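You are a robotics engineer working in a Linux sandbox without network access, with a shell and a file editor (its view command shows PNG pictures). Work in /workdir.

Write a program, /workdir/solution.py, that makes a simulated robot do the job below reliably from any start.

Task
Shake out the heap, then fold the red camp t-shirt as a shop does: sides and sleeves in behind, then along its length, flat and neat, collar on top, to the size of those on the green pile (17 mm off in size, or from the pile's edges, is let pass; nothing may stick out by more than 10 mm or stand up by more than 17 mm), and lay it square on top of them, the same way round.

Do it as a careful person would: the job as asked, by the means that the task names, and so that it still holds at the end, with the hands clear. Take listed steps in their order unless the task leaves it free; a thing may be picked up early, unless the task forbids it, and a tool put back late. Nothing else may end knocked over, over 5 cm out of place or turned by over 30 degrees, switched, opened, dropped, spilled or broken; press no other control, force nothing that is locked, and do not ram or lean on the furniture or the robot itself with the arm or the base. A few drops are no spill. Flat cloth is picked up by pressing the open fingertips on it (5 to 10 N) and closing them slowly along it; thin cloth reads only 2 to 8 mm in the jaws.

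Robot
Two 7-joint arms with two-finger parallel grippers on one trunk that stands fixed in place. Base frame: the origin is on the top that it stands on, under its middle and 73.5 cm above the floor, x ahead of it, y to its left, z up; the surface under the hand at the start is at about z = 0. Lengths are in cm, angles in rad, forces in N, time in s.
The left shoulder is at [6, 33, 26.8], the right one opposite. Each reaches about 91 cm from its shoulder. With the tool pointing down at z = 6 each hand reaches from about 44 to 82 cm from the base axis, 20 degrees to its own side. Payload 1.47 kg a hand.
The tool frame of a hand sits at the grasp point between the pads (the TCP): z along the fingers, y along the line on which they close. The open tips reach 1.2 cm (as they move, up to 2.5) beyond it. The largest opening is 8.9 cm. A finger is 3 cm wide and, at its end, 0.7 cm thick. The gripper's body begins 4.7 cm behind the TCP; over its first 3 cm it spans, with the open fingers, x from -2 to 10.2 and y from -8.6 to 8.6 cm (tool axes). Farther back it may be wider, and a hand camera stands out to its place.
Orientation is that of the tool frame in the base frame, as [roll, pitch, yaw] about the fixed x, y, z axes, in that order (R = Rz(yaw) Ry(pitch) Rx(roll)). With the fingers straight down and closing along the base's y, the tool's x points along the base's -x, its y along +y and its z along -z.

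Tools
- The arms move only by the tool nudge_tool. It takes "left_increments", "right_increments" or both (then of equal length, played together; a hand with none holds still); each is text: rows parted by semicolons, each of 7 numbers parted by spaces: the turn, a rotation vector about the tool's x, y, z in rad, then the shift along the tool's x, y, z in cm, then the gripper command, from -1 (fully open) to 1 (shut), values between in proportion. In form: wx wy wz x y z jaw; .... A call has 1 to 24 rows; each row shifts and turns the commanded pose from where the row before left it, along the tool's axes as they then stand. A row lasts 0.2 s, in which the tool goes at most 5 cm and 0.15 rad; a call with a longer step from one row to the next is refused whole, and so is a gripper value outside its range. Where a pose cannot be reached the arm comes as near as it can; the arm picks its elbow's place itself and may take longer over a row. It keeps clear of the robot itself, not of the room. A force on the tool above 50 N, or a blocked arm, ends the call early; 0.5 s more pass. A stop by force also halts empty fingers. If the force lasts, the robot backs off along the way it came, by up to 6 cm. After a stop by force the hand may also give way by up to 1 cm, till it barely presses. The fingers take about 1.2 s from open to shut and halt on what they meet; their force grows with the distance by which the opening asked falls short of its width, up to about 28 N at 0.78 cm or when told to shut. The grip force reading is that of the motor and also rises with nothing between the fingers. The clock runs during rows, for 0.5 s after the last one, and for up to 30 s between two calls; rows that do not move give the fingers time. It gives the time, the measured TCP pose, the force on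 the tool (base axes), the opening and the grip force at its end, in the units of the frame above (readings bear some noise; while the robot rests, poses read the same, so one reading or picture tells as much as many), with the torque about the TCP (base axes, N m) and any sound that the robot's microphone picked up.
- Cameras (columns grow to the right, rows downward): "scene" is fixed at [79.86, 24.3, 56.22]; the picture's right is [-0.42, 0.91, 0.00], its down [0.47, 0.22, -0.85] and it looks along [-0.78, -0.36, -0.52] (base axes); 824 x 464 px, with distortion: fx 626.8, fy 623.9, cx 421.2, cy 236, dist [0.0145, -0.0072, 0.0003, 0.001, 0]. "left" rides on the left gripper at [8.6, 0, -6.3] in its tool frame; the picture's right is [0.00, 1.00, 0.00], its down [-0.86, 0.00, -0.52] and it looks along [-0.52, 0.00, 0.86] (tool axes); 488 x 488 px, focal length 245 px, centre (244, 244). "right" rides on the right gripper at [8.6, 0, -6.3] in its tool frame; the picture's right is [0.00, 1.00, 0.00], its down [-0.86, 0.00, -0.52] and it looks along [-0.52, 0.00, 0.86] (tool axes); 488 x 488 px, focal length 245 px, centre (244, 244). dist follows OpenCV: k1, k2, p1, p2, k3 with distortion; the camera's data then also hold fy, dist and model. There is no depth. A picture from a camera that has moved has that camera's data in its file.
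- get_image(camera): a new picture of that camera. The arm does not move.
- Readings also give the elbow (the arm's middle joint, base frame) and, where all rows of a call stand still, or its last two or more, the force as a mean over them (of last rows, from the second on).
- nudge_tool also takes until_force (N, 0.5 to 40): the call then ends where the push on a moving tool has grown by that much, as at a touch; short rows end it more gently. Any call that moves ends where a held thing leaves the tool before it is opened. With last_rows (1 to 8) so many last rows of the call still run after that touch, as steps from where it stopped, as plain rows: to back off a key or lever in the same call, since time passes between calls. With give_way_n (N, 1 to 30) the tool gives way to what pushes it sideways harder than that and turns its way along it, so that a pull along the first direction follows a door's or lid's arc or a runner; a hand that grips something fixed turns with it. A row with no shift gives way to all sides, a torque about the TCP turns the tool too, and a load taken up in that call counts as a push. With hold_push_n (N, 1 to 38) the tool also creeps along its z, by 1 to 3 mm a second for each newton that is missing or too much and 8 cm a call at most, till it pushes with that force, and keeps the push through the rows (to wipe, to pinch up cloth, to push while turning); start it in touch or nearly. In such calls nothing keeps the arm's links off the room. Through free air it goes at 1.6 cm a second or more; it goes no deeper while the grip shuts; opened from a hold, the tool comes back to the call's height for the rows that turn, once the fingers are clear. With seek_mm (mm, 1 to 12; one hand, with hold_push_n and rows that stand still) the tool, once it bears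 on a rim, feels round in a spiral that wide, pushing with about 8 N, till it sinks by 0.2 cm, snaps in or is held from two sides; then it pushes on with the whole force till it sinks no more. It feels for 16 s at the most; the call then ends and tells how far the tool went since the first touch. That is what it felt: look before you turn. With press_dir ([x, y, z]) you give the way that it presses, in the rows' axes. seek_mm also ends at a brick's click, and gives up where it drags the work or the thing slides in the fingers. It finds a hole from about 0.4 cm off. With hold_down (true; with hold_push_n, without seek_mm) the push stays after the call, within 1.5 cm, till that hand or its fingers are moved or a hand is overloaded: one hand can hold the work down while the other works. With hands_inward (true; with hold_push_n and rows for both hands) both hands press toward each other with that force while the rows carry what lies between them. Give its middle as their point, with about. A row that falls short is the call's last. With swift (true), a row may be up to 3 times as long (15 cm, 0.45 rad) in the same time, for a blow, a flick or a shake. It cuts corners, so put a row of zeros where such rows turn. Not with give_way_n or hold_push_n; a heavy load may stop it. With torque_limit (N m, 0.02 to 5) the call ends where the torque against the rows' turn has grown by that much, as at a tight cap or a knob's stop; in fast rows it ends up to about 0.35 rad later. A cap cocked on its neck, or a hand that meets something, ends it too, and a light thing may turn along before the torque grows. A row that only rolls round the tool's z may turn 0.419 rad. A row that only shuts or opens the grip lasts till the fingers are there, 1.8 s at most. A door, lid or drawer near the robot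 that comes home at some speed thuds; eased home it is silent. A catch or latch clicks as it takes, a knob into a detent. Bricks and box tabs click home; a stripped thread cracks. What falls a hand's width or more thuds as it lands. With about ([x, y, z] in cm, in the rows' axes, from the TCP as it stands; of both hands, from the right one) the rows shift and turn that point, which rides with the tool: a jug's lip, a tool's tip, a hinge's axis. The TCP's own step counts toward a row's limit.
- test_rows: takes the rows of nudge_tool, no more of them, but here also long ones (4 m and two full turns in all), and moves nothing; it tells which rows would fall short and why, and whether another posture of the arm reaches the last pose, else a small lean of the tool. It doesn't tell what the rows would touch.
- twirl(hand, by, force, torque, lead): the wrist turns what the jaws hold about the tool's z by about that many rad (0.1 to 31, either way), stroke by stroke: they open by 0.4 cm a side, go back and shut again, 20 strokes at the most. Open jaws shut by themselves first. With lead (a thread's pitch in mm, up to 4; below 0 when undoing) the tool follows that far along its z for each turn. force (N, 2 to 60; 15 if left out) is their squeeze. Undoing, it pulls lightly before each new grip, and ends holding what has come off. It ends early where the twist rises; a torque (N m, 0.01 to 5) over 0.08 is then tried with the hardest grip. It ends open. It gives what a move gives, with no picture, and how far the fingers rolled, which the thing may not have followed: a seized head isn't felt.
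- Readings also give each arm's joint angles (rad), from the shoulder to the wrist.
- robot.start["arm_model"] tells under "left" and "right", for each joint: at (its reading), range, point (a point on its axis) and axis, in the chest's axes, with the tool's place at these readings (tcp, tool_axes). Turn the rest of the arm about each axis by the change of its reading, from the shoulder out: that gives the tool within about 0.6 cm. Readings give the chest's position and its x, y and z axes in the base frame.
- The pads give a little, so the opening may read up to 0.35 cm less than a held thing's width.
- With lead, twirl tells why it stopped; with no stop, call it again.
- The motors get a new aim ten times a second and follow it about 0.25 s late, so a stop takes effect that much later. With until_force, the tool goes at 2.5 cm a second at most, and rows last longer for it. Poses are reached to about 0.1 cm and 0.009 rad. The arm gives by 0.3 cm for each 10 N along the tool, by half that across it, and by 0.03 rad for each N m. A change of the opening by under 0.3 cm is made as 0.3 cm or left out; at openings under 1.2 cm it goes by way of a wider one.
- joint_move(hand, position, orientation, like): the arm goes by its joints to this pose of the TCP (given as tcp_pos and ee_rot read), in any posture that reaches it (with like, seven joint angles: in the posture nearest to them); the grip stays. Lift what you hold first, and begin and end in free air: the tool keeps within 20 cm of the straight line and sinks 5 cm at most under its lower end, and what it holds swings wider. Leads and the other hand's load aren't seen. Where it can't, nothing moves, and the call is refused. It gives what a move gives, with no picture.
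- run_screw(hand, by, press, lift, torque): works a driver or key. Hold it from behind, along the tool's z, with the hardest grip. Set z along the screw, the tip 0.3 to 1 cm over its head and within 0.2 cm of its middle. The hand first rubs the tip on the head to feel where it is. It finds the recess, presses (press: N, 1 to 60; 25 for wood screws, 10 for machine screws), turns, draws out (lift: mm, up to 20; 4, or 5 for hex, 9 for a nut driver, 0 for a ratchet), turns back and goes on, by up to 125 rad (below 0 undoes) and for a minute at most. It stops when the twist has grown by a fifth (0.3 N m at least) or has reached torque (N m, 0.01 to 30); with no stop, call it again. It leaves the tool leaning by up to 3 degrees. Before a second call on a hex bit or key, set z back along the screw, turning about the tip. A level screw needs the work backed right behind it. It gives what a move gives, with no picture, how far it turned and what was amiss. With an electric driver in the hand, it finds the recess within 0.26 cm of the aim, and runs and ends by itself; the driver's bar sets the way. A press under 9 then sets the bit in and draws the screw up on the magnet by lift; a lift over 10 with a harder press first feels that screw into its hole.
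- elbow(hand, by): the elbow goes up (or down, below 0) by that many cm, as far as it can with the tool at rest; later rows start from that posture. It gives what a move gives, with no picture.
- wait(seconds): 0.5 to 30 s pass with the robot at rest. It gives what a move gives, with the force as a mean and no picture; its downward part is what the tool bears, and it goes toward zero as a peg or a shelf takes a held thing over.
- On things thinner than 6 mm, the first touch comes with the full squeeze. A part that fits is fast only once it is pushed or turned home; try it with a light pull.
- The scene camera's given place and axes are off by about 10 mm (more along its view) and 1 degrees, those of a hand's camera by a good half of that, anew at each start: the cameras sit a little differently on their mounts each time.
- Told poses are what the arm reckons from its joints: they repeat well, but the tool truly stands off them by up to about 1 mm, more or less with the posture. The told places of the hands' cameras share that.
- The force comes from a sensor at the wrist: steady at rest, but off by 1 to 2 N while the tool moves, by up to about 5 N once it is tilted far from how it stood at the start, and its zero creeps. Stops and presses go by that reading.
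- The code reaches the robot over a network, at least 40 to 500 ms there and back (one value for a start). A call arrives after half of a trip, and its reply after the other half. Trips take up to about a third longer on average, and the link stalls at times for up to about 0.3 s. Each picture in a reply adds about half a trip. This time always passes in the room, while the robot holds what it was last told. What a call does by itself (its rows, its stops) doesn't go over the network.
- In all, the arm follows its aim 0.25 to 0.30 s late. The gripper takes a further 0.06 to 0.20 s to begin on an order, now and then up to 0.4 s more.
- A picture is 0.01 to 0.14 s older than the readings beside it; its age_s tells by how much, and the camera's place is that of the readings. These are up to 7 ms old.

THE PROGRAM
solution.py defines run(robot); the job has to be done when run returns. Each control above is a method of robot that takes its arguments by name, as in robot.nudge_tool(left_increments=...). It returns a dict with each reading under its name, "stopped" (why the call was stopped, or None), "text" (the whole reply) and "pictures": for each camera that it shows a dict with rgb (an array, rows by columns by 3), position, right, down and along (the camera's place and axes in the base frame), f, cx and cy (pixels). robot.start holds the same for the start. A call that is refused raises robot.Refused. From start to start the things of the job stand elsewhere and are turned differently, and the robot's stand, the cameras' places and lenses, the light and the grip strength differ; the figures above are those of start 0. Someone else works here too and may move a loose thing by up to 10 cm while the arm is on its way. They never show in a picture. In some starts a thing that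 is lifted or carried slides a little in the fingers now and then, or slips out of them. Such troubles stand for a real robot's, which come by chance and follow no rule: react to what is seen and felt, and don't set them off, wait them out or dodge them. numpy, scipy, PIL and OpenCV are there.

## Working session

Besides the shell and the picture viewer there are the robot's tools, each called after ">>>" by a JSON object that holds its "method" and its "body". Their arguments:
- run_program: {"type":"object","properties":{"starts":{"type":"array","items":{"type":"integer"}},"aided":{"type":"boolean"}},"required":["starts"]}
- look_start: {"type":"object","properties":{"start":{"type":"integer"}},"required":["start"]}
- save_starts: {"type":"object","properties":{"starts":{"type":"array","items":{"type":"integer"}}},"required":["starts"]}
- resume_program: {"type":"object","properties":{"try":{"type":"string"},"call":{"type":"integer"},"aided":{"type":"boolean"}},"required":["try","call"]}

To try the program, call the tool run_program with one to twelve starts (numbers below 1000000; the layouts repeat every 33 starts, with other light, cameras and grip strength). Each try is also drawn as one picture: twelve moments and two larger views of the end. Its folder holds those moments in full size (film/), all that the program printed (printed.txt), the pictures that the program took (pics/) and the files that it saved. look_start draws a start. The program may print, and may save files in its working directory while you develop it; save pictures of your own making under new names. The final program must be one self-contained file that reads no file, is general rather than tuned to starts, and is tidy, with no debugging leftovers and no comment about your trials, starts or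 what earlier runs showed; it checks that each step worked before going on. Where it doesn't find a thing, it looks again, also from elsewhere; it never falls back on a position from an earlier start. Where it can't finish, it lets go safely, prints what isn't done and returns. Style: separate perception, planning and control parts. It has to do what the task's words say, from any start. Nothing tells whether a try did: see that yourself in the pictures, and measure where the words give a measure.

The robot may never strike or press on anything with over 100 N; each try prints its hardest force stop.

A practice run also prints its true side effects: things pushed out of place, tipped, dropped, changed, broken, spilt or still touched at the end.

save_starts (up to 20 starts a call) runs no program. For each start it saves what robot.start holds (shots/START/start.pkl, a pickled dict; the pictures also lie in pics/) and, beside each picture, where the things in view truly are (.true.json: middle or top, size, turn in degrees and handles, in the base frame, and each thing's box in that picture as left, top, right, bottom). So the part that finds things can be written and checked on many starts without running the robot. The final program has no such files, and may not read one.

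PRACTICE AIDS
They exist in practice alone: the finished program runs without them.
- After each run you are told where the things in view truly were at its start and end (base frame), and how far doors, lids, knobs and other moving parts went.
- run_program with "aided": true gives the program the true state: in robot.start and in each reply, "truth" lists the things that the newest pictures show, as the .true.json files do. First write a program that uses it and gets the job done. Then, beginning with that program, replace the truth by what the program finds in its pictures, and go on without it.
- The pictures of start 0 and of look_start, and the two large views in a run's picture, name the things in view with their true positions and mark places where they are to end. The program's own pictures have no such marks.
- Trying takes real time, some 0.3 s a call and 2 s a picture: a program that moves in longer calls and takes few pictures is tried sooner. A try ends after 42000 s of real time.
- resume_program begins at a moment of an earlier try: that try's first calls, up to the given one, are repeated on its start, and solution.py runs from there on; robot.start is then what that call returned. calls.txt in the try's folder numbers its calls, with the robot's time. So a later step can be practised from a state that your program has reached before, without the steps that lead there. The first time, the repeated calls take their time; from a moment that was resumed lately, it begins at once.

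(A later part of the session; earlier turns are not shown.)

```bash
cd /workdir; cat src/a_head.py src/b_maps.py
```

```text
"""Shake out the red t-shirt, fold it as a shop does and lay it on the green pile.

Lengths are in cm and angles in rad, in the robot's base frame. The file has four parts:
perception (pictures to maps and poses), planning (where to grip and which way to go),
control (hand motions) and the job, which ties them together and checks every step.
"""
import math
from contextlib import suppress
from dataclasses import dataclass, replace
from itertools import product
from typing import Callable

import cv2
import numpy as np
from scipy import ndimage
from scipy.optimize import least_squares
from scipy.spatial.transform import Rotation

LEFT, RIGHT = HANDS = ("left", "right")
SIDE = {LEFT: 1, RIGHT: -1}
SHOULDER = {LEFT: np.array([6.0, 33.0]), RIGHT: np.array([6.0, -33.0])}
rad = math.radians


class Setback(Exception):
    """A step did not go as planned."""


class Lost(Exception):
    """Something that the job needs cannot be found."""


class Miss(Setback):
    """The fingers shut on nothing."""


class OutOfReach(Setback):
    """The arms find no way for a move."""


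def unit(v):
    return np.asarray(v, float) / (np.linalg.norm(v) + 1e-9)


def perp(v):
    return np.array([-v[1], v[0]])


def heading(v):
    return math.atan2(v[1], v[0])


def direction(angle):
    return np.array([math.cos(angle), math.sin(angle)])


def near_angle(angle, reference, period):
    return angle + period * round((reference - angle) / period)


def dense(polygon, step=1.0):
    """Evenly spaced points round a polygon."""
    ends = zip(polygon, np.roll(polygon, -1, axis=0))
    return np.vstack([np.linspace(a, b, math.ceil(np.linalg.norm(b - a) / step), endpoint=False) for a, b in ends])


def mirrored(half):
    """The closed, symmetric polygon of which one half is given."""
    half = np.array(half, float)
    return np.vstack([half, half[::-1] * [-1, 1]])


def other(hand):
    return LEFT if hand == RIGHT else RIGHT


# ---------------------------------------------------------------- perception: maps

CELL = 0.2
ORIGIN = np.array([-6.0, -76.0])
MAP_SHAPE = (450, 760)
GRID = ORIGIN + CELL * np.moveaxis(np.indices(MAP_SHAPE), 0, -1)
CLEAR_ROWS = 282  # below this row a hand camera sees its own fingers
RED, GREEN, PALE = 0.5, -0.18, 0.33  # limits of View.tint and View.pallor


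def to_cell(xy):
    """Column and row of a place on the map."""
    return ((np.asarray(xy) - ORIGIN) / CELL)[..., ::-1]


def to_place(cell):
    return np.asarray(cell, float)[..., ::-1] * CELL + ORIGIN


def sample(image, xy, outside=0.0):
    cell = to_cell(xy)
    return ndimage.map_coordinates(image, [cell[..., 1], cell[..., 0]], output=float, order=1, cval=outside)


def blur(image, cm):
    return cv2.GaussianBlur(image.astype(np.float32), (0, 0), cm / CELL)


def disc(cm):
    size = 2 * round(cm / CELL) + 1
    return cv2.getStructuringElement(cv2.MORPH_ELLIPSE, (size, size))


def grow(mask, cm):
    return cv2.dilate(mask.astype(np.uint8), disc(cm)) > 0


def shrink(mask, cm):
    return cv2.erode(mask.astype(np.uint8), disc(cm)) > 0


def largest_patch(mask):
    count, labels, stats, _ = cv2.connectedComponentsWithStats(mask.astype(np.uint8))
    return labels == 1 + np.argmax(stats[1:, cv2.CC_STAT_AREA]) if count > 1 else mask


def hull(mask):
    filled = np.zeros(mask.shape, np.uint8)
    if mask.any():
        cv2.fillConvexPoly(filled, cv2.convexHull(cv2.findNonZero(mask.astype(np.uint8))), 1)
    return filled > 0


def area(mask):
    return float(np.count_nonzero(mask)) * CELL ** 2


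def clearance(mask):
    """Distance to the mask's outline: positive inside, negative outside."""
    inside = cv2.distanceTransform(mask.astype(np.uint8), cv2.DIST_L2, 5)
    outside = cv2.distanceTransform((~mask).astype(np.uint8), cv2.DIST_L2, 5)
    return np.clip(CELL * np.where(mask, inside - 0.5, 0.5 - outside), -100, 100)


def distance_map(xy):
    return np.linalg.norm(GRID - xy, axis=-1)


def outline(mask):
    contours, _ = cv2.findContours(mask.astype(np.uint8), cv2.RETR_EXTERNAL, cv2.CHAIN_APPROX_NONE)
    return to_place(max(contours, key=len)[:, 0])


class View:
    """A hand camera's picture; mount is the camera's turn and shift from its told place."""

    def __init__(self, hand, picture, mount):
        self.hand, self.picture, self.rgb = hand, picture, np.asarray(picture["rgb"])
        told = np.array([picture["right"], picture["down"], picture["along"]], float).T
        self.axes = told @ Rotation.from_rotvec(mount[:3]).as_matrix()
        self.eye = np.array(picture["position"], float) + told @ mount[3:]
        self.centre = np.array([picture["cx"], picture["cy"]]) - 0.5
        self.focal = picture["f"]

    def pixel(self, xy, z):
        local = (xy - self.eye[:2]) @ self.axes[:2] + (z - self.eye[2]) * self.axes[2]
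        return self.centre + self.focal * local[..., :2] / np.maximum(local[..., 2:], 1e-3)

    def place(self, pixel, z):
        ray = (pixel - self.centre) / self.focal @ self.axes[:, :2].T + self.axes[:, 2]
        return self.eye[:2] + ray[..., :2] * (z - self.eye[2]) / ray[..., 2:]

    def from_above(self, image, z):
        """The image as a map of the plane at height z, and where that plane is in sight."""
        pixel = self.pixel(GRID, z).astype(np.float32)
        seen = (pixel > 1).all(-1) & (pixel < [image.shape[1] - 2, CLEAR_ROWS]).all(-1)
        pixel = np.clip(pixel, -5, 5000)
        return cv2.remap(image, pixel, None, cv2.INTER_LINEAR, borderMode=cv2.BORDER_REPLICATE), seen

    def log_colour(self):
        return np.log(cv2.GaussianBlur(self.rgb.astype(np.float32), (0, 0), 0.6) + 6)

    def tint(self):
        """Positive on red and negative on green; wood, greys and shadows lie near zero."""
        colour = self.log_colour()
        tint = colour[..., 0] + colour[..., 2] - 2 * colour[..., 1]
        return tint - np.median(tint[:CLEAR_ROWS])

    def pallor(self):
        """Positive on white print, near or below zero on wood and on red cloth."""
        colour = self.log_colour()
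        pallor = colour[..., 2] - colour[..., 0]
        return pallor - np.median(pallor[:CLEAR_ROWS])

    def grain(self):
        """The fine texture of the table's plane with even contrast, and where it is seen."""
        grey, seen = self.from_above(self.log_colour()[..., :2].mean(-1), 0.0)
        tint, _ = self.from_above(self.tint(), 0.0)
        fine = blur(grey, 0.2) - blur(grey, 1.0)
        cloth = grow(shrink((tint > RED) | (tint < GREEN), 1.0), 2.0)
        return fine / np.sqrt(blur(fine ** 2, 2.0) + 2e-5), seen & ~cloth


def grain_matches(first, second, reach):
    """Places at which two grain maps show the same wood: both places and a weight matrix."""
    (a, seen_a), (b, seen_b) = first, second
    half, search = 20, round(reach / CELL)
    room = half + search
    usable = ndimage.minimum_filter(seen_a & seen_b, 2 * half + 1)
    usable[:room] = usable[-room:] = usable[:, :room] = usable[:, -room:] = False
    for row, col in np.argwhere(usable[::half, ::half]) * half:
        score = cv2.matchTemplate(b[row - room:row + room + 1, col - room:col + room + 1],
                                  a[row - half:row + half + 1, col - half:col + half + 1], cv2.TM_CCOEFF_NORMED)
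        i, j = np.unravel_index(np.argmax(score), score.shape)
        if score[i, j] < 0.7 or not (0 < i < 2 * search and 0 < j < 2 * search):
            continue
        s = score[i - 1:i + 2, j - 1:j + 2]
        mixed = (s[0, 2] + s[2, 0] - s[0, 0] - s[2, 2]) / 4
        sharpness = np.array([[2 * s[1, 1] - s[0, 1] - s[2, 1], mixed], [mixed, 2 * s[1, 1] - s[1, 0] - s[1, 2]]])
        values, vectors = np.linalg.eigh(sharpness)
        if values[0] > 1e-3:
            peak = np.linalg.solve(sharpness, [(s[2, 1] - s[0, 1]) / 2, (s[1, 2] - s[1, 0]) / 2])
            place = GRID[row, col]
            yield place, place + CELL * (np.array([i, j]) - search + np.clip(peak, -1, 1)), \
                vectors * np.sqrt(np.minimum(values / 0.1, 1)) @ vectors.T


def calibrate(pictures):
    """The mounts of both hand cameras that make the table's grain agree in all (hand, picture)."""
    spread = np.tile([0.012] * 3 + [0.6] * 3, 2)
    guess = np.zeros(12)

    def mounts_of(x):
        return dict(zip(HANDS, (x * spread).reshape(2, 6)))

    def views_of(x):
        return [View(hand, picture, mounts_of(x)[hand]) for hand, picture in pictures]

    for reach in (3.0, 1.0):
        views = views_of(guess)
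        grains = [view.grain() for view in views]
        links = []
        for i in range(len(views)):
            for j in range(i):
                found = list(grain_matches(grains[i], grains[j], reach))
                if found:
                    a, b, weight = (np.array(column) for column in zip(*found))
                    links.append((i, j, views[i].pixel(a, 0.0), views[j].pixel(b, 0.0), weight))

        def misfit(x):
            now = views_of(x)
            gaps = [np.einsum("nij,nj->ni", weight, now[i].place(a, 0.0) - now[j].place(b, 0.0)).ravel()
                    for i, j, a, b, weight in links]
            return np.concatenate(gaps + [0.1 * x])

        for tolerance in (0.1 * reach, 0.04):
            guess = least_squares(misfit, guess, loss="cauchy", f_scale=tolerance).x
    return mounts_of(guess)


def find_table(views):
    """Mask of the table top: the rectangle within which views from different places agree."""
    grains = [view.grain() for view in views]
    total, count = np.zeros(MAP_SHAPE), np.zeros(MAP_SHAPE)
    for i, (a, seen_a) in enumerate(grains):
        for b, seen_b in grains[:i]:
            both = seen_a & seen_b
            total += both * blur(a * b, 1.0) / np.sqrt(blur(a * a, 1.0) * blur(b * b, 1.0) + 1e-3)
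            count += both
    agreement = total / np.maximum(count, 1)
    vote = np.where(count > 0, np.clip(agreement - 0.42, -0.3, 0.3), -0.01)
    for view in views:
        tint, seen = view.from_above(view.tint(), 3.0)
        for cloth in (tint > RED, tint < GREEN):
            vote[grow(largest_patch(shrink(cloth & seen, 1.0)), 4.0) & (vote < 0)] = 0.0
    mean = sum(grain * seen for grain, seen in grains) / np.maximum(sum(seen for _, seen in grains), 1)
    slope_x, slope_y = np.gradient(mean)
    turn = np.angle((((slope_x + 1j * slope_y) ** 2)[agreement > 0.6]).sum()) / 2
    axes = np.array([direction(turn), perp(direction(turn))])
    steps = np.arange(-100, 100, 0.5)
    votes = sample(vote, np.stack(np.meshgrid(steps, steps, indexing="ij"), -1) @ axes)
    spans = [slice(0, len(steps)), slice(0, len(steps))]
    spans[1] = best_span(np.maximum(votes, -0.02).sum(0))
    for _ in range(3):
        spans[0] = best_span(votes[:, spans[1]].sum(1))
        spans[1] = best_span(votes[spans[0]].sum(0))
    along = GRID @ axes.T
    low, high = np.array([[steps[s.start], steps[s.stop - 1]] for s in spans]).T
    return ((along > low + 0.7) & (along < high - 0.7)).all(-1)


def best_span(values):
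    """The slice of values with the greatest sum."""
    sums = np.concatenate([[0], np.cumsum(values)])
    stop = int(np.argmax(sums - np.minimum.accumulate(sums)))
    return slice(int(np.argmin(sums[:stop + 1])), max(stop, 1))
```

```bash
cd /workdir; cat src/c_things.py src/d0_pose.py src/d1_sites.py
```

```text
# ---------------------------------------------------------------- perception: pile and shirt

PILE_TOP = 5.1

# The outline of the flat shirt: across from its middle, and along from the hem.
HALF_WIDTH, LENGTH = 15.6, 42.0
SLEEVE_TIP = np.array([24.8, 32.0])
OUTLINE = dense(mirrored([[HALF_WIDTH, 0.0], [HALF_WIDTH, 26.0], [19.2, 24.4], SLEEVE_TIP, [13.4, 38.1],
                          [5.3, 41.1], [4.5, LENGTH], [1.8, 41.1]]))


@dataclass
class Frame:
    """A place on the map with a direction; across counts to the left of ahead."""
    centre: np.ndarray
    ahead: np.ndarray

    def outward(self, hand):
        return SIDE[hand] * perp(self.ahead)

    def at(self, across, along):
        return self.centre + across * perp(self.ahead) + along * self.ahead

    def local(self, xy):
        return (xy - self.centre) @ np.array([perp(self.ahead), self.ahead]).T


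@dataclass
class Box(Frame):
    width: float
    length: float

    def mask(self):
        return (np.abs(self.local(GRID)) < np.array([self.width, self.length]) / 2).all(-1)

    def corners(self):
        return np.array([self.at(a * self.width / 2, b * self.length / 2) for a, b in product((1, -1), repeat=2)])

    def end(self, which):
        """The middle of the end that lies ahead (1) or behind (-1)."""
        return self.at(0, which * self.length / 2)

    def size_error(self, model):
        return max(abs(self.width - model.width), abs(self.length - model.length))


@dataclass
class Cloth:
    """A shirt on the map: all of it, its white print, and whether the picture holds all of it."""
    mask: np.ndarray
    printed: np.ndarray
    whole: bool

    def middle(self):
        return GRID[self.mask].mean(0)

    def shows_front(self):
        return area(self.printed) > 9.0

    def edge(self, point, outward, band=1.2):
        """The outermost place of the cloth on the line through a point."""
        offsets = GRID[self.mask] - point
        offsets = offsets[np.abs(offsets @ perp(outward)) < band]
        if not len(offsets):
            raise Setback("the shirt is not where it should be")
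        return point + outward * (np.percentile(offsets @ outward, 99) + 0.2)

    def corner(self, merit):
        """The outline's point that is best in merit and sharpness, and the way into the cloth."""
        points, kernel = outline(self.mask), disc(3.5).astype(np.float32)
        bluntness = sample(cv2.filter2D(self.mask.astype(np.float32), -1, kernel / kernel.sum()), points)
        tip = points[np.argmax(merit(points) - 20 * bluntness)]
        return tip, unit(GRID[self.mask & (distance_map(tip) < 4)].mean(0) - tip)

    def box(self, ahead, play):
        """The tightest box round the cloth that points within play of the given way."""
        points = GRID[self.mask][::3]

        def box_for(turn, trim):
            axes = np.array([perp(direction(turn)), direction(turn)])
            low, high = np.percentile(points @ axes.T, [trim, 100 - trim], axis=0)
            return Box((low + high) / 2 @ axes, axes[1], *(high - low) * 100 / (100 - 2 * trim))

        turns = heading(ahead) + np.arange(-play, play + 1e-6, rad(0.5))
        sizes = [box.width * box.length for box in (box_for(turn, 2.0) for turn in turns)]
        return box_for(turns[np.argmin(ndimage.gaussian_filter1d(sizes, 3))], 0.4)

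    def straight_edges(self, box):
        """A folded shirt's right side, left side and fold in its box, each as places (along it, outward)."""
        across, along = box.local(outline(self.mask)).T
        sides, end = np.abs(along) < box.length / 2 - 3, np.abs(across) < box.width / 2 - 2.5
        edges = [(sides & (across < 0), -along, -across), (sides & (across > 0), along, across),
                 (end & (along > 0), -across, along)]
        if any(part.sum() < 10 for part, _, _ in edges):
            raise Setback("the folded shirt has no straight edges")
        return [(run[part], out[part]) for part, run, out in edges]

    def folded_box(self, ahead):
        """The box of a folded shirt whose collar points roughly against the given way."""
        box = self.box(ahead, rad(30))
        skew = np.mean([np.polyfit(run, out, 1)[0] for run, out in self.straight_edges(box)])
        return self.box(direction(heading(box.ahead) + skew), 0.0)

    def toward_print(self):
        return GRID[self.printed].mean(0) - self.middle()

    def jut(self, box):
        """How far anything sticks out beyond a folded shirt's straight edges."""
        return max(np.percentile(out, 99) - np.median(out) for _, out in self.straight_edges(box))


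def emblems(pale, dyed):
    """The broad pale patches that the dyed cloth surrounds for the most part."""
    patches = grow(shrink(pale, 0.6), 1.0)
    count, labels = cv2.connectedComponents(patches.astype(np.uint8))
    rims = np.where(ndimage.binary_fill_holes(pale & patches) | patches, 0, ndimage.maximum_filter(labels, 7))
    shares = np.bincount(rims.ravel(), dyed.ravel(), count) / np.maximum(np.bincount(rims.ravel(), minlength=count), 1)
    return patches & (shares > 0.5)[labels]


def find_cloth(view, z, colour, within):
    """The largest patch of red or green cloth, taken to lie at height z; None where there is none."""
    tint, seen = view.from_above(view.tint(), z)
    pallor, _ = view.from_above(view.pallor(), z)
    dyed = (tint > RED if colour == "red" else tint < GREEN) & seen & within
    dyed &= largest_patch(grow(shrink(dyed, 0.4), 1.0))
    pale = (pallor > PALE) & seen & ~dyed
    mask = ndimage.binary_fill_holes(dyed | (grow(pale, 0.4) & grow(emblems(pale, dyed), 4.0) & hull(dyed)))
    mask = largest_patch(shrink(grow(mask, 0.4), 0.4))
    if area(mask) < 60:
        return None
    return Cloth(mask, pale & shrink(mask, 0.6), not (grow(mask, 0.6) & ~seen).any())


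def find_hem(cloth, outward):
    """The hem's middle and the way into the body, where the cloth ends in a hem on the given side."""
    a, b = (cloth.corner(lambda points: points @ (outward + side * perp(outward)))[0] for side in (1, -1))
    inward, width = perp(unit(b - a)), np.linalg.norm(b - a)
    hem = Frame((a + b) / 2, -np.sign(inward @ outward) * inward)
    across, along = hem.local(outline(cloth.mask)).T
    rim = along[(np.abs(across) < width / 2 - 4) & (along < 12)]
    cuts = [across[np.abs(along - depth) < 0.3] for depth in (4, 11, 18)]
    if not (24 < width < 35 and len(rim) and all(len(cut) for cut in cuts)):
        return None
    tube = all(26 < np.ptp(cut) < 34 and abs(cut.max() + cut.min()) < 10 for cut in cuts)
    return hem if tube and np.ptp(rim) < 2.0 else None


@dataclass
class Spread:
    """The spread shirt: the middle of its hem, and the steps for 1 cm across and along it."""
    hem: np.ndarray
    axes: np.ndarray

    def at(self, across, along):
        return self.hem + np.array([across, along]) @ self.axes

    def frame(self):
        return Frame(self.hem, unit(self.axes[1]))


def fit_spread(cloth, hem, table):
    """Lays the flat shirt's outline on the cloth; also gives the share of the body's outline that fits."""
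    depth = clearance(cloth.mask)

    def spread_of(x):
        along = direction(x[2])
        return Spread(x[:2], np.array([(1 + x[3]) * perp(along) + x[5] * along, (1 + x[4]) * along]))

    def misfit(x):
        spread = spread_of(x)
        return np.concatenate([sample(depth, spread.hem + points @ spread.axes, -20.0), 12 * x[3:]])

    guess = np.array([*hem.centre, heading(hem.ahead), 0, 0, 0])
    points = OUTLINE[sample(table, hem.centre + OUTLINE @ spread_of(guess).axes) > 0.5]
    for tolerance in (2.0, 0.7, 0.3):
        guess = least_squares(misfit, guess, loss="cauchy", f_scale=tolerance, x_scale=[1, 1] + [0.05] * 4).x
    body = (points[:, 1] < 22) | (np.abs(points[:, 0]) < 9)
    return spread_of(guess), float(np.mean(np.abs(misfit(guess)[:-3][body]) < 1.0))


def sleeve_tip(cloth, spread, side):
    frame = spread.frame()
    way = frame.outward(side) + 0.3 * frame.ahead
    return cloth.corner(lambda points: 1.5 * points @ way - 50 * (frame.local(points)[:, 1] < 22))[0]


def sleeve_cover(cloth, spread, table):
    """How much of its place on the table the less spread sleeve covers, between 0 and 1."""
    corners = np.array([[HALF_WIDTH, 26.5], [19.0, 25.2], SLEEVE_TIP - [0.6, 0.2], [HALF_WIDTH, 36.2]])
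    inside = np.vstack([dense(corners.mean(0) + (corners - corners.mean(0)) * share, 0.5) for share in (1.0, 0.8, 0.6)])
    return min(sample(cloth.mask | ~table, spread.hem + inside * [side, 1] @ spread.axes).mean() for side in (1, -1))


def find_strip(cloth, ahead):
    """The box of the shirt with its sides folded in, on the line through the middles of its two ends."""
    box = cloth.box(ahead, rad(20))
    hem, shoulders = (sum(cloth.edge(box.at(0, along), box.outward(hand), 2.5) for hand in HANDS) / 2
                      for along in (4 - box.length / 2, box.length / 2 - 8))
    axis = unit(shoulders - hem)
    box = cloth.box(axis, 0.0)
    return replace(box, centre=hem + axis * ((box.centre - hem) @ axis))


def half_widths(cloth, frame, side):
    """How far a folded side lies from the shirt's middle, from the hem to the shoulder."""
    return np.array([abs(frame.local(cloth.edge(frame.at(0, along), frame.outward(side)))[0]) for along in range(2, 35, 2)])


# ---------------------------------------------------------------- planning: hand poses

FINGER = 2.5  # the nearly shut fingertips reach this far beyond the TCP
CLEAR_HEIGHT = 16.0  # free hands travel at least this high
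NO_LEAN = np.zeros(2)


def leaning(lean):
    return Rotation.from_rotvec([lean[1], -lean[0], 0]).as_matrix()


@dataclass
class Pose:
    """A hand's fingertips, its turn about the vertical, the way its fingers lean, and its opening.

    The camera stands out opposite to the yaw's direction, and the fingers close across it.
    """
    tip: np.ndarray
    yaw: float
    lean: np.ndarray
    gap: float

    @property
    def xy(self):
        return self.tip[:2]

    def axes(self):
        return leaning(self.lean) @ Rotation.from_rotvec([0, 0, self.yaw]).as_matrix() @ np.diag([-1.0, 1.0, -1.0])

    def tcp(self):
        return self.tip - FINGER * self.axes()[:, 2]

    def blend(self, to, share):
        return Pose(*(a + (b - a) * share for a, b in zip(vars(self).values(), vars(to).values())))

    def rows_to(self, to, step, turn):
        swing = abs(to.yaw - self.yaw) + np.linalg.norm(to.lean - self.lean)
        way = np.linalg.norm(to.tip - self.tip) + FINGER * np.linalg.norm(to.lean - self.lean)
        return math.ceil(max(way / step, swing / turn) - 1e-6)

    def footprint(self):
        return Box(self.xy, direction(self.yaw), self.gap + 1.4, 3.0).corners()

    def shifted(self, xy=(0.0, 0.0), z=0.0, **changes):
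        return replace(self, tip=self.tip + [*xy, z], **changes)


def easy_yaw(hand, xy):
    """The yaw in the middle of the wrist's range; the camera then faces away from the shoulder."""
    return heading(np.asarray(xy[:2]) - SHOULDER[hand]) + SIDE[hand] * math.pi


def wrist_turn(hand, pose):
    return SIDE[hand] * (pose.yaw - easy_yaw(hand, pose.xy))


def posture(hand, pose):
    """Joint angles near which the arm holds a pose with its elbow up."""
    return [-SIDE[hand] * heading(pose.xy - SHOULDER[hand]), -0.3, 0.0, 2.1, 0.0, 1.3, float(wrist_turn(hand, pose))]


def camera_yaw(hand, xy, camera):
    """The yaw with which the camera stands out the given way."""
    return near_angle(heading(-camera), easy_yaw(hand, xy), 2 * math.pi)


def reach_lean(hand, tip, wanted):
    """The lean nearest to the wanted one that keeps the wrist within the arm's reach."""
    away = np.asarray(tip[:2]) - SHOULDER[hand]
    out, radius = unit(away), np.linalg.norm(away)
    for extra in sorted(range(-70, 76), key=abs):
        lean = wanted + out * rad(extra)
        tilt, bend = np.linalg.norm(lean), lean @ out
        wrist = radius * out - unit(lean) * 27.2 * math.sin(tilt) - out * 7.6 * math.cos(bend)
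        height = tip[2] + 27.2 * math.cos(tilt) - 7.6 * math.sin(bend) - 26.8
        nearest = 12.5 + 4.0 * np.clip(bend / rad(8), 0, 1)
        if wrist @ out > 6.0 and nearest < math.hypot(np.linalg.norm(wrist), height) < 62.5:
            return lean
    return out * rad(60 if radius > 40 else -30)


def pose_at(hand, xy, z, yaw, gap=0.0, lean=NO_LEAN):
    tip = np.array([xy[0], xy[1], z], float)
    return Pose(tip, yaw, reach_lean(hand, tip, lean), gap)


def moved(hand, pose, xy=(0.0, 0.0), z=0.0, gap=None):
    """A shifted pose that stays within reach."""
    return pose_at(hand, pose.xy + xy, pose.tip[2] + z, pose.yaw, pose.gap if gap is None else gap, pose.lean)


def view_pose(hand, xy, height, yaw):
    """The pose in which a hand's camera looks down on a place, from beside its shoulder and past its fingers."""
    away = np.asarray(xy) - SHOULDER[hand]
    eye = np.array([*(SHOULDER[hand] + unit(away) * max(np.linalg.norm(away), 22.0)), height])
    pose = Pose(np.zeros(3), yaw, -direction(yaw) * rad(13.5), 4.0)
    return replace(pose, tip=eye - pose.axes() @ [8.6, 0.0, -6.3 - FINGER])


def parked(hand):
    xy = np.array([27.0, SIDE[hand] * 47.0])
    return pose_at(hand, xy, 28, easy_yaw(hand, xy), 4.0)


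LOOKOUTS = [(36, -28), (36, 28), (56, 0), (24, 0), (36, -52), (36, 52)]
SURVEY = [{hand: view_pose(hand, (x, SIDE[hand] * y), z, SIDE[hand] * rad(yaw)) for hand in HANDS}
          for x, y, z, yaw in [(30, 30, 56, 100), (42, 20, 58, 180), (35, 38, 60, 180), (41, 22, 46, 260)]]


# ---------------------------------------------------------------- planning: where to work


class Room:
    """The free part of the table, as maps of the distance to its edges and to what stands on it."""

    def __init__(self, table, pile):
        self.table, self.pile = table, pile
        self.to_edge = clearance(table)
        self.to_pile = -clearance(replace(pile, width=21.0, length=26.0).mask())
        self.to_shoulder = {hand: distance_map(SHOULDER[hand]) for hand in HANDS}
        self.to_robot = np.minimum(np.minimum(*self.to_shoulder.values()) - 6.0, distance_map([0, 0]) - 4.5)

    def admits(self, legs):
        """Whether the hands stay off the robot's post, and the fingers off the pile's sides."""
        return all(np.linalg.norm(pose.xy) > 11 and (pose.tip[2] > PILE_TOP or sample(self.to_pile, pose.footprint()).min() > 0.3)
                   for leg in legs for pose in leg.values())

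    def can_pinch(self, points, hand, margin):
        return ((sample(self.to_edge, points) > 0) & (sample(self.to_pile, points) > 1.5 + margin)
                & (sample(self.to_robot, points) > 7 + margin) & (sample(self.to_shoulder[hand], points) < 80 - margin))

    def first_grips(self, cloth, way, hand):
        """The farthest tips in a way that a hand can pinch, then the cloth's middle; each with the height under it."""
        for margin in (0.0, 3.0, 7.0):
            corner = cloth.corner(lambda points: 0.5 * points @ way - 100 * ~self.can_pinch(points, hand, margin))
            if self.can_pinch(corner[0][None], hand, margin)[0]:
                yield corner, 0.0
        middle = GRID.reshape(-1, 2)[np.argmax(np.minimum(clearance(cloth.mask), self.to_edge))]
        yield (middle, np.zeros(2)), PILE_TOP * float(sample(self.to_pile, middle[None])[0] < 3)

    def reach_needs(self, hand, points, weight=1.0):
        radius = self.to_shoulder[hand]
        return [(self.to_robot, 8.5, 2 * weight, points), (radius, 20.0, 0.1 * weight, points),
                (-radius, -80.0, weight, points), (-radius, -71.0, 0.1 * weight, points)]

    def airing_site(self):
        """Where the shirt is trailed and draped while it is opened out; its centre lies between the hands."""
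        drape = np.vstack([dense(mirrored([[26, -1], [18, 31]]), 4.0), [[0, 15]]])
        needs = [(self.to_edge, 2.0, 0.5, [[25, 0], [-25, 0], [17, 33], [-17, 33]]), (self.to_edge, 2.0, 0.2, [[24, 15], [-26, 15]]),
                 (self.to_edge, 7.0, 0.02, drape), (self.to_pile, 1.0, 0.5, drape), (self.to_pile, 6.0, 0.02, drape),
                 (self.to_pile, 3.0, 0.3, [[24, 15], [17, 32]]), (self.to_robot, 2.0, 1.0, drape)]
        for hand in HANDS:
            needs += self.reach_needs(hand, [[SIDE[hand] * 23, -1], [SIDE[hand] * 14, 32]])
        return best_site(needs + self.reach_needs(RIGHT, [[24, 0], [24, 15]], 0.5))

    def folding_site(self):
        """Where the shirt is laid flat and folded; its centre is where the hands hold the hem."""
        shirt = OUTLINE[::3] - [0, 2]
        body, top = np.vstack([shirt[shirt[:, 1] < 31], [[0, 14], [0, 26]]]), shirt[shirt[:, 1] >= 31]
        tips, shoulders, corners = mirrored([[26, 29]]), mirrored([[9, 39.5]]), mirrored([[HALF_WIDTH, 1], [HALF_WIDTH, 5]])
        needs = [(self.to_edge, 1.0, 3.0, tips), (self.to_edge, 4.0, 0.1, tips), (self.to_edge, 2.0, 0.04, top),
                 (self.to_pile, 1.5, 2.0, np.vstack([body, tips])), (self.to_pile, 5.0, 0.1, np.vstack([body, tips])),
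                 (self.to_pile, 4.5, 3.0, corners), (self.to_pile, 2.0, 1.5, shoulders), (self.to_pile, 1.0, 1.0, top),
                 (self.to_robot, 3.0, 2.0, body), (self.to_robot, 14.0, 0.02, body), (self.to_robot, 15.0, 0.2, [[0, 3]])]
        for hand in HANDS:
            grips = np.array([[14, -1], [0, 5], [-15, 3], [23, 29], [-6, 29], [7, 38]]) * [SIDE[hand], 1]
            cramped = np.array([[15, 3], [23, 28]]) * [SIDE[hand], 1]
            needs += self.reach_needs(hand, grips) + [(self.to_shoulder[hand], 21.0, 0.3, cramped)]
        return best_site(needs)


def best_site(needs):
    """The frame that best meets the needs: (map, least value, weight, points in the frame)."""
    centres = np.stack(np.meshgrid(np.arange(8.0, 36), np.arange(-40.0, 25), indexing="ij"), -1).reshape(-1, 2)
    best = (math.inf, None)
    for turn in rad(4) * np.arange(-12, 13):
        axes = np.array([perp(direction(turn)), direction(turn)])
        cost = 10 * turn ** 2 + 0.003 * np.abs(centres - [21, -4]).sum(1)
        for field, least, weight, points in needs:
            cell = to_cell(centres[:, None] + np.asarray(points) @ axes).round().astype(int)
            value = field[cell[..., 1].clip(0, MAP_SHAPE[0] - 1), cell[..., 0].clip(0, MAP_SHAPE[1] - 1)]
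            cost += weight * np.maximum(least - value, 0).max(1) ** 2
        if cost.min() < best[0]:
            best = (cost.min(), Frame(centres[np.argmin(cost)], axes[1]))
    return best[1]
```

```bash
cd /workdir; cat src/d2_moves.py
```

```text
# ---------------------------------------------------------------- planning: grips and paths

CORNER_HANG, HEM_HANG = 32.0, 40.0  # how far the shirt hangs down from two far corners, and from its hem
PACKET_HANG, SCOOP = 16.0, rad(22)  # the packet is gripped this far from its fold, with the fingers leaning in
SHOULDER_LINE = LENGTH - 0.6  # how far the corners of a flat strip's collar end lie from its hem
UNHOOK = [(0.7, 0.3), (1.5, 0.8), (4.5, 0.8), (5.0, 5.0)]  # how the fingers come out from under the packet


@dataclass
class Pinch:
    """Where the open fingers press on the cloth, and how far the hand travels while they shut."""
    xy: np.ndarray
    travel: np.ndarray
    yaw: float
    gap: float
    lean: np.ndarray
    hover: float
    floor: float = 0.0

    def above(self, hand, z):
        return pose_at(hand, self.xy, self.floor + z, self.yaw, self.gap, self.lean)

    def shut(self, hand):
        return self.above(hand, 0.3).shifted(self.travel[:2], gap=0.0)


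def edge_pinch(edge, inward, yaw, inset, hover=0.6, scoop=0.0):
    """The inner finger holds the cloth down while the outer one sweeps its edge up against it."""
    gap = inset + 1.5
    travel = np.array([*inward * (gap / 2 - 0.15), -0.3 * gap * math.sin(scoop)])
    return Pinch(edge + inward * (inset - gap / 2), travel, yaw, gap, inward * scoop, hover)


def corner_pinch(hand, corner, yaw, depth, floor=0.0):
    """Both fingers gather the cloth behind a corner; a leaning hand closes where they stand level."""
    tip, inward = corner
    xy = tip + inward * (2.0 + depth)
    if np.linalg.norm(reach_lean(hand, [*xy, floor], NO_LEAN)) > rad(4):
        yaw = near_angle(easy_yaw(hand, xy), yaw, math.pi)
    return Pinch(xy, np.array([*0.6 * direction(yaw), 0.0]), yaw, 4.0, NO_LEAN, 1.2, floor)


def side_scoops(cloth, box, along, pitch, depth):
    """Pinches that reach under both sides of a folded shirt."""
    pinches = {}
    for hand in HANDS:
        edge = cloth.edge(box.at(0, along), box.outward(hand))
        pinch = edge_pinch(edge, -box.outward(hand), camera_yaw(hand, edge, box.ahead), 3.1 + depth, 1.5, SCOOP)
        pinches[hand] = replace(pinch, lean=pinch.lean + box.ahead * pitch)
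    return pinches


@dataclass
class Move:
    """Pinches, and the legs that follow from the poses in which the hands then are."""
    pinches: dict
    path: Callable

    def overhead(self):
        return {hand: pinch.above(hand, CLEAR_HEIGHT) for hand, pinch in self.pinches.items()}

    def hover(self, z=0.0):
        return {hand: pinch.above(hand, pinch.hover + z) for hand, pinch in self.pinches.items()}

    def preview(self):
        held = {hand: pinch.shut(hand) for hand, pinch in self.pinches.items()}
        return [self.hover(), held] + self.path(held)

    def suits_wrists(self):
        return all(abs(wrist_turn(hand, pose)) < 3.0 for leg in self.preview() for hand, pose in leg.items())


def arc(held, ends, rise, steps=10):
    """Legs over half an ellipse from the held poses to the end poses, as a fold needs them."""
    def pose(hand, share):
        start, end = held[hand], ends[hand]
        plain = start.blend(end, share)
        xy = start.xy + (end.xy - start.xy) * (1 - math.cos(math.pi * share)) / 2
        z = plain.tip[2] + rise * np.linalg.norm(end.xy - start.xy) / 2 * math.sin(math.pi * share)
        return pose_at(hand, xy, z, plain.yaw, 0.0, plain.lean)

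    return [{hand: pose(hand, (i + 1) / steps) for hand in held} for i in range(steps)]


def line_yaws(places, site):
    """Yaws that close across the line between two places and keep the wrists in range on to the site."""
    line = heading(places[LEFT] - places[RIGHT])
    turn = near_angle(heading(perp(site.ahead)) - line, 0.0, 2 * math.pi)
    return {hand: near_angle(line, (easy_yaw(hand, xy) + easy_yaw(hand, site.at(SIDE[hand] * 16, 6)) - turn) / 2, math.pi)
            for hand, xy in places.items()}


def line_poses(site, held, width, along, z):
    """Both hands on a line across the site, turned along with the cloth that they hold."""
    across = heading(perp(site.ahead))
    turn = near_angle(across - heading(held[LEFT].xy - held[RIGHT].xy), 0.0, 2 * math.pi)
    poses = {}
    for hand in HANDS:
        yaw, easy = near_angle(across, held[hand].yaw + turn, math.pi), easy_yaw(hand, site.at(SIDE[hand] * 18, 12))
        poses[hand] = pose_at(hand, site.at(SIDE[hand] * width / 2, along), z,
                              yaw if abs(yaw - easy) < 2.3 else near_angle(yaw, easy, math.pi))
    return poses


def hoist(site, hang):
    """The path that lifts what two hands hold until it hangs free over the site."""
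    def path(held):
        width = np.linalg.norm(held[LEFT].xy - held[RIGHT].xy)
        return [{hand: moved(hand, pose, z=7) for hand, pose in held.items()},
                line_poses(site, held, width, 22, hang + 9)]

    return path


def parted(held, width):
    """The two hands at least this far apart."""
    span = held[LEFT].xy - held[RIGHT].xy
    spare = max(width - np.linalg.norm(span), 0.0) / 2
    return {hand: moved(hand, pose, SIDE[hand] * spare * unit(span)) for hand, pose in held.items()}


def lay_legs(site, held, width, hang):
    """Legs that lay the hanging cloth down toward the robot and draw it a little, to smooth it."""
    return [line_poses(site, held, width - less, along, z)
            for less, along, z in [(0.8, hang + 4, hang + 3), (0.8, hang, hang - 2), (0.8, 4, 3), (1.8, 0, 0.8)]]


def sweep_off(way):
    """How opening fingers leave an edge that they have laid down: how far out and how far up."""
    return [(-0.6, 0.0), (way, 0.0), (way + 1, 3.0)]


def retreats(hand, pose, way, steps, room):
    """Ways for an opening hand to leave the cloth by the given steps; the last one goes straight up."""
    *sweeps, upward = ([{hand: moved(hand, pose, share * out * way, up, gap=2.0)} for out, up in steps]
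                       for share in (1.0, 0.6, 0.3, 0.0))
    return [*filter(room.admits, sweeps), upward]


def corner_lifts(corners, site, hang, depth):
    """Ways to take two corners and hang the shirt from them."""
    corners = dict(zip(HANDS, sorted(corners, key=lambda corner: -site.local(corner[0])[0])))
    yaws = line_yaws({hand: tip for hand, (tip, _) in corners.items()}, site)
    for turn in (0.0, 0.8, -0.8):
        yield Move({hand: corner_pinch(hand, corners[hand], yaws[hand] + turn * SIDE[hand], depth) for hand in HANDS},
                   hoist(site, hang))


def hem_lifts(cloth, hem, site, depth):
    """Ways to take the hem beside its corners and hang the shirt from it."""
    edges = {}
    for hand in HANDS:
        out = perp(hem.ahead) * SIDE[hand] * np.sign(hem.ahead @ site.ahead)
        edges[hand] = cloth.edge(cloth.edge(hem.at(0, 2), out) - 1.8 * out, -hem.ahead)
    yaws = line_yaws(edges, site)
    for flipped in ((), (RIGHT,), (LEFT,)):
        turned = {hand: yaw - (hand in flipped) * math.copysign(math.pi, yaw - easy_yaw(hand, edges[hand]))
                  for hand, yaw in yaws.items()}
        yield Move({hand: edge_pinch(edges[hand], hem.ahead, turned[hand], 3.0 + depth) for hand in HANDS},
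                   hoist(site, HEM_HANG))


def bundle_lifts(cloth, way, site, room, depth):
    """Ways for one hand, the right one if it can, to take a tip and to lift the shirt clear over the site."""
    for hand in (RIGHT, LEFT):
        for (corner, floor), turn in product(room.first_grips(cloth, way, hand), (0.0, 0.8, -0.8)):
            easy = (easy_yaw(hand, corner[0]) + easy_yaw(hand, site.at(0, 14))) / 2

            def path(held, hand=hand, easy=easy):
                yaw = near_angle(heading(perp(site.ahead)), (held[hand].yaw + 2 * easy) / 3, math.pi)
                return [{hand: moved(hand, held[hand], z=14)}, {hand: pose_at(hand, site.at(8, 15), 56, yaw)}]

            yaw = near_angle(heading(corner[1]) + turn, easy, math.pi)
            yield Move({hand: corner_pinch(hand, corner, yaw, depth, floor)}, path)


def trail_legs(site, yaw):
    return [{RIGHT: pose_at(RIGHT, site.at(across, 16), z, yaw)} for across, z in [(30, 52), (-20, 5), (-28, 2)]]


def put_down_legs(hand, pose, site):
    """Legs that bring whatever one hand still holds back onto the table."""
    yaw = easy_yaw(hand, site.at(0, 15))
    return [{hand: moved(hand, pose, z=max(0.0, 30 - pose.tip[2]))}] + [
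        {hand: pose_at(hand, site.at(SIDE[hand] * across, 15), z, yaw)} for across, z in [(-8, 54), (14, 3)]]


def tip_lifts(corner, holding, site, depth):
    """Ways for the left hand to take the far tip of what the right one holds, and to hang the shirt from both."""
    yaw = line_yaws({LEFT: corner[0], RIGHT: holding.xy}, site)[LEFT]
    for turn in (0.0, 0.8, -0.8):
        yield Move({LEFT: corner_pinch(LEFT, corner, yaw + turn, depth)},
                   lambda held: hoist(site, CORNER_HANG)({**held, RIGHT: holding}))


def cuff_place(cloth, frame, side, start, room):
    """The first place on a sleeve's edge, from start toward the hem, that lies on the table and clear of the pile."""
    out = frame.outward(side)
    places = np.array([cloth.edge(start - down * frame.ahead, out, 0.8) for down in np.arange(0, 7, 1.5)])
    spare = np.minimum(sample(room.to_edge, places) - 0.5, sample(room.to_pile, places + 2.2 * out) - 1.8)
    return places[np.argmax(np.minimum(spare, 0))]


def sleeve_pulls(cloth, spread, room, depth):
    """Ways to draw both sleeves out to where they belong."""
    frame, edges, goals = spread.frame(), {}, {}
    for hand in HANDS:
        start = sleeve_tip(cloth, spread, hand) - 1.5 * frame.ahead
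        edges[hand] = cuff_place(cloth, frame, hand, start, room)
        down = (start - edges[hand]) @ frame.ahead
        goals[hand] = spread.at(SIDE[hand] * (22.6 - 0.75 * down), max(30.6 - down, frame.local(edges[hand])[1] - 2.0))

    def path(held):
        return [{hand: moved(hand, pose, z=0.7) for hand, pose in held.items()},
                {hand: pose_at(hand, goals[hand], 0.7, pose.yaw) for hand, pose in held.items()}]

    for camera in (frame.ahead, -frame.ahead):
        yield Move({hand: edge_pinch(edge, -frame.outward(hand), camera_yaw(hand, edge, camera),
                                     np.clip(abs(frame.local(edge)[0]) - HALF_WIDTH, 1.7, 2.2) + depth)
                    for hand, edge in edges.items()}, path)


def hem_place(cloth, spread, side, room):
    """The place on a side's edge nearest to the hem from which the hand's way stays clear of the robot."""
    alongs = (3.0, 4.5, 6.0)
    ways = [[spread.at(SIDE[side] * across, along) for across in (HALF_WIDTH, 9, 3)] for along in alongs]
    along = alongs[np.argmax(np.minimum(sample(room.to_robot, ways).min(1), 14.0))]
    return cloth.edge(spread.at(SIDE[side] * HALF_WIDTH, along), spread.frame().outward(side))


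def side_folds(cloth, spread, side, parts, half_width, room, depth):
    """Ways to fold the named parts of one side over the back, the best one first."""
    frame = spread.frame()
    out, line = frame.outward(side), frame.at(SIDE[side] * half_width, 0)
    cuff = cuff_place(cloth, frame, side, spread.at(SIDE[side] * SLEEVE_TIP[0], SLEEVE_TIP[1] - 0.7), room)
    # edge, inset, and at the end: height, slack and lean
    plans = {"sleeve": (cuff, 2.2, 1.9, 1.0, rad(15)), "hem": (hem_place(cloth, spread, side, room), 1.8, 1.6, 1.6, rad(30))}
    for tilt, hands in product((1.0, 0.5, 0.0), ((side, other(side)), (other(side), side))):
        shares = {hand: plans[part] for hand, part in zip(hands, parts)}

        def path(held, shares=shares, tilt=tilt):
            ends = {hand: Pose(np.array([*(held[hand].xy + out * (2 * (line - held[hand].xy) @ out + slack)), z]),
                               held[hand].yaw, out * lean * tilt, 0.0)
                    for hand, (_, _, z, slack, lean) in shares.items()}
            return arc(held, ends, 0.7)

        yield Move({hand: edge_pinch(edge, -out, camera_yaw(hand, edge, frame.ahead), inset + depth)
                    for hand, (edge, inset, *_) in shares.items()}, path)


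def overhang(strip, room):
    """How far the strip's shoulders reach beyond the table's edge."""
    shoulders = [strip.end(-1) + SHOULDER_LINE * strip.ahead + 7.5 * strip.outward(hand) for hand in HANDS]
    return -sample(room.to_edge, shoulders).min()


def draws_ahead(strip, room):
    """How far to draw the strip ahead so that its packet lies on the table and clear of the shoulders, best first."""
    def cramp(draw):
        sides = np.array([strip.end(-1) + draw * strip.ahead + 9.5 * strip.outward(hand) for hand in HANDS])
        near = 30.0 - min(np.linalg.norm(side - SHOULDER[hand]) for hand, side in zip(HANDS, sides))
        over = 1.0 - sample(room.to_edge, sides + 18 * strip.ahead).min()
        return max(near, 0) + 3 * max(over, 0) + 3 * max(24 - sides[:, 0].mean(), 0) + 0.2 * draw

    return sorted([0, *range(3, 26, 2)], key=cramp)[:6]


def strip_pleats(cloth, strip, room, depth):
    """Ways to draw the strip to where it is best folded and then to take its shoulders back onto the table."""
    back = overhang(strip, room) + 2.5
    along = SHOULDER_LINE - max(back + 1.0, 8.0) - strip.length / 2
    for draw, pitch in product(draws_ahead(strip, room), (0, -8, 8)):
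        def path(held, draw=draw):
            return [carry_poses(strip, strip, held, ahead, z, 0, 0) for ahead, z in
                    [(0, 1.0), (draw, 1.0), (draw - 3, 3.5), (-back + 2, 3.5), (-back, 1.5)]]

        yield Move(side_scoops(cloth, strip, along, rad(pitch), depth), path)


def length_folds(cloth, strip, room, depth):
    """Ways to fold the collar end over the hem so that the packet is as long as the pile; a pleat is drawn out first."""
    ahead, hem = strip.ahead, Frame(strip.end(-1), strip.ahead)
    edges = {hand: cloth.edge(cloth.edge(strip.end(1) - 5 * ahead, strip.outward(hand)) - 1.8 * strip.outward(hand), ahead, 0.5)
             for hand in HANDS}
    pleat = SHOULDER_LINE - np.mean([hem.local(edge)[1] for edge in edges.values()])
    crease = LENGTH - 1.5 - room.pile.length
    draws = sorted(draws_ahead(strip, room), key=lambda draw: draw * (pleat > 2))
    for cameras, draw, tilt in product(((LEFT, RIGHT), (RIGHT, RIGHT), (LEFT, LEFT)), draws, (20, 10)):
        # a camera between the hands needs their wrists farther apart
        leans = {hand: -strip.outward(hand) * rad(9) * (cameras[0] == cameras[1]) for hand in HANDS}

        def path(held, draw=draw, tilt=tilt, leans=leans):
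            starts = {hand: moved(hand, pose, ahead * (draw + pleat), 1.0 if draw else 0.0) for hand, pose in held.items()}
            ends = {}
            for hand, pose in held.items():
                across, along = hem.local(pose.xy)
                end = hem.at(across, draw + 2 * crease - along - pleat)
                ends[hand] = Pose(np.array([*end, 1.6]), pose.yaw, leans[hand] + ahead * rad(tilt), 0.0)
            legs = arc(starts, ends, 0.85, 14)
            return [starts] + legs if draw else legs[min(max(round(pleat / 2), 0), 3):]

        yield Move({hand: replace(edge_pinch(edge, -ahead, camera_yaw(hand, edge, strip.outward(camera)), 3.0 + depth, 1.2),
                                  lean=leans[hand]) for (hand, edge), camera in zip(edges.items(), cameras)}, path)


def carry_poses(frame, packet, held, along, z, pitch, roll):
    """The hands as they gripped the packet, were it at frame and shifted along it; their wrists stay apart."""
    turn = near_angle(heading(frame.ahead) - heading(packet.ahead), 0.0, 2 * math.pi)
    lean, poses = frame.ahead * pitch + perp(frame.ahead) * roll, {}
    for hand in (LEFT, RIGHT):
        wanted = lean - frame.outward(hand) * SCOOP
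        xy = frame.at(*(packet.local(held[hand].xy) + [0, along]))
        poses[hand] = pose_at(hand, xy, z, held[hand].yaw + turn, 0.0, wanted)
        lean = lean + poses[hand].lean - wanted
    return poses


def packet_lifts(cloth, packet, depth):
    """Ways to scoop up the packet by its sides, near the collar, and to let it hang."""
    def path(held):
        return [carry_poses(packet, packet, held, along, z, 0, 0) for along, z in
                [(5, 8), (PACKET_HANG - 3, PACKET_HANG - 1), (PACKET_HANG - 3, PACKET_HANG + 10)]]

    for pitch in (0, -8, 8):
        yield Move(side_scoops(cloth, packet, packet.length / 2 - PACKET_HANG, rad(pitch), depth), path)


def stackings(packet, held, pile):
    """Paths that lay the hanging packet on the pile, from its fold on; held is where it was gripped."""
    for pitch in (0, -15, 15, -30):
        for roll in (0, -15, 15):
            yield [carry_poses(pile, packet, held, along, PILE_TOP + z, rad(pitch), rad(roll)) for along, z in
                   [(PACKET_HANG, PACKET_HANG + 4), (PACKET_HANG, PACKET_HANG + 1), (1.9, 5.4), (-0.1, 1.3)]]


def pat_places(pile):
    """Where the stacked shirt is patted flat, from the chest outward."""
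    return [pile.at(across * way, along) for along, way in [(-2.0, 1), (-7.3, -1), (3.5, 1), (9.0, -1)]
            for across in (-6.3, 0.0, 6.3)]


def pat_poses(hand, pile, places):
    """A hand's poses level with the pile's top; a leaning hand is turned so that its fingertips stand level."""
    easy = easy_yaw(hand, pile.centre)
    upright = all(not reach_lean(hand, [*xy, PILE_TOP], NO_LEAN).any() for xy in places)
    yaw = near_angle(heading(pile.ahead), easy, math.pi)
    return [pose_at(hand, xy, PILE_TOP, yaw if upright else easy_yaw(hand, xy), 3.0) for xy in places]
```

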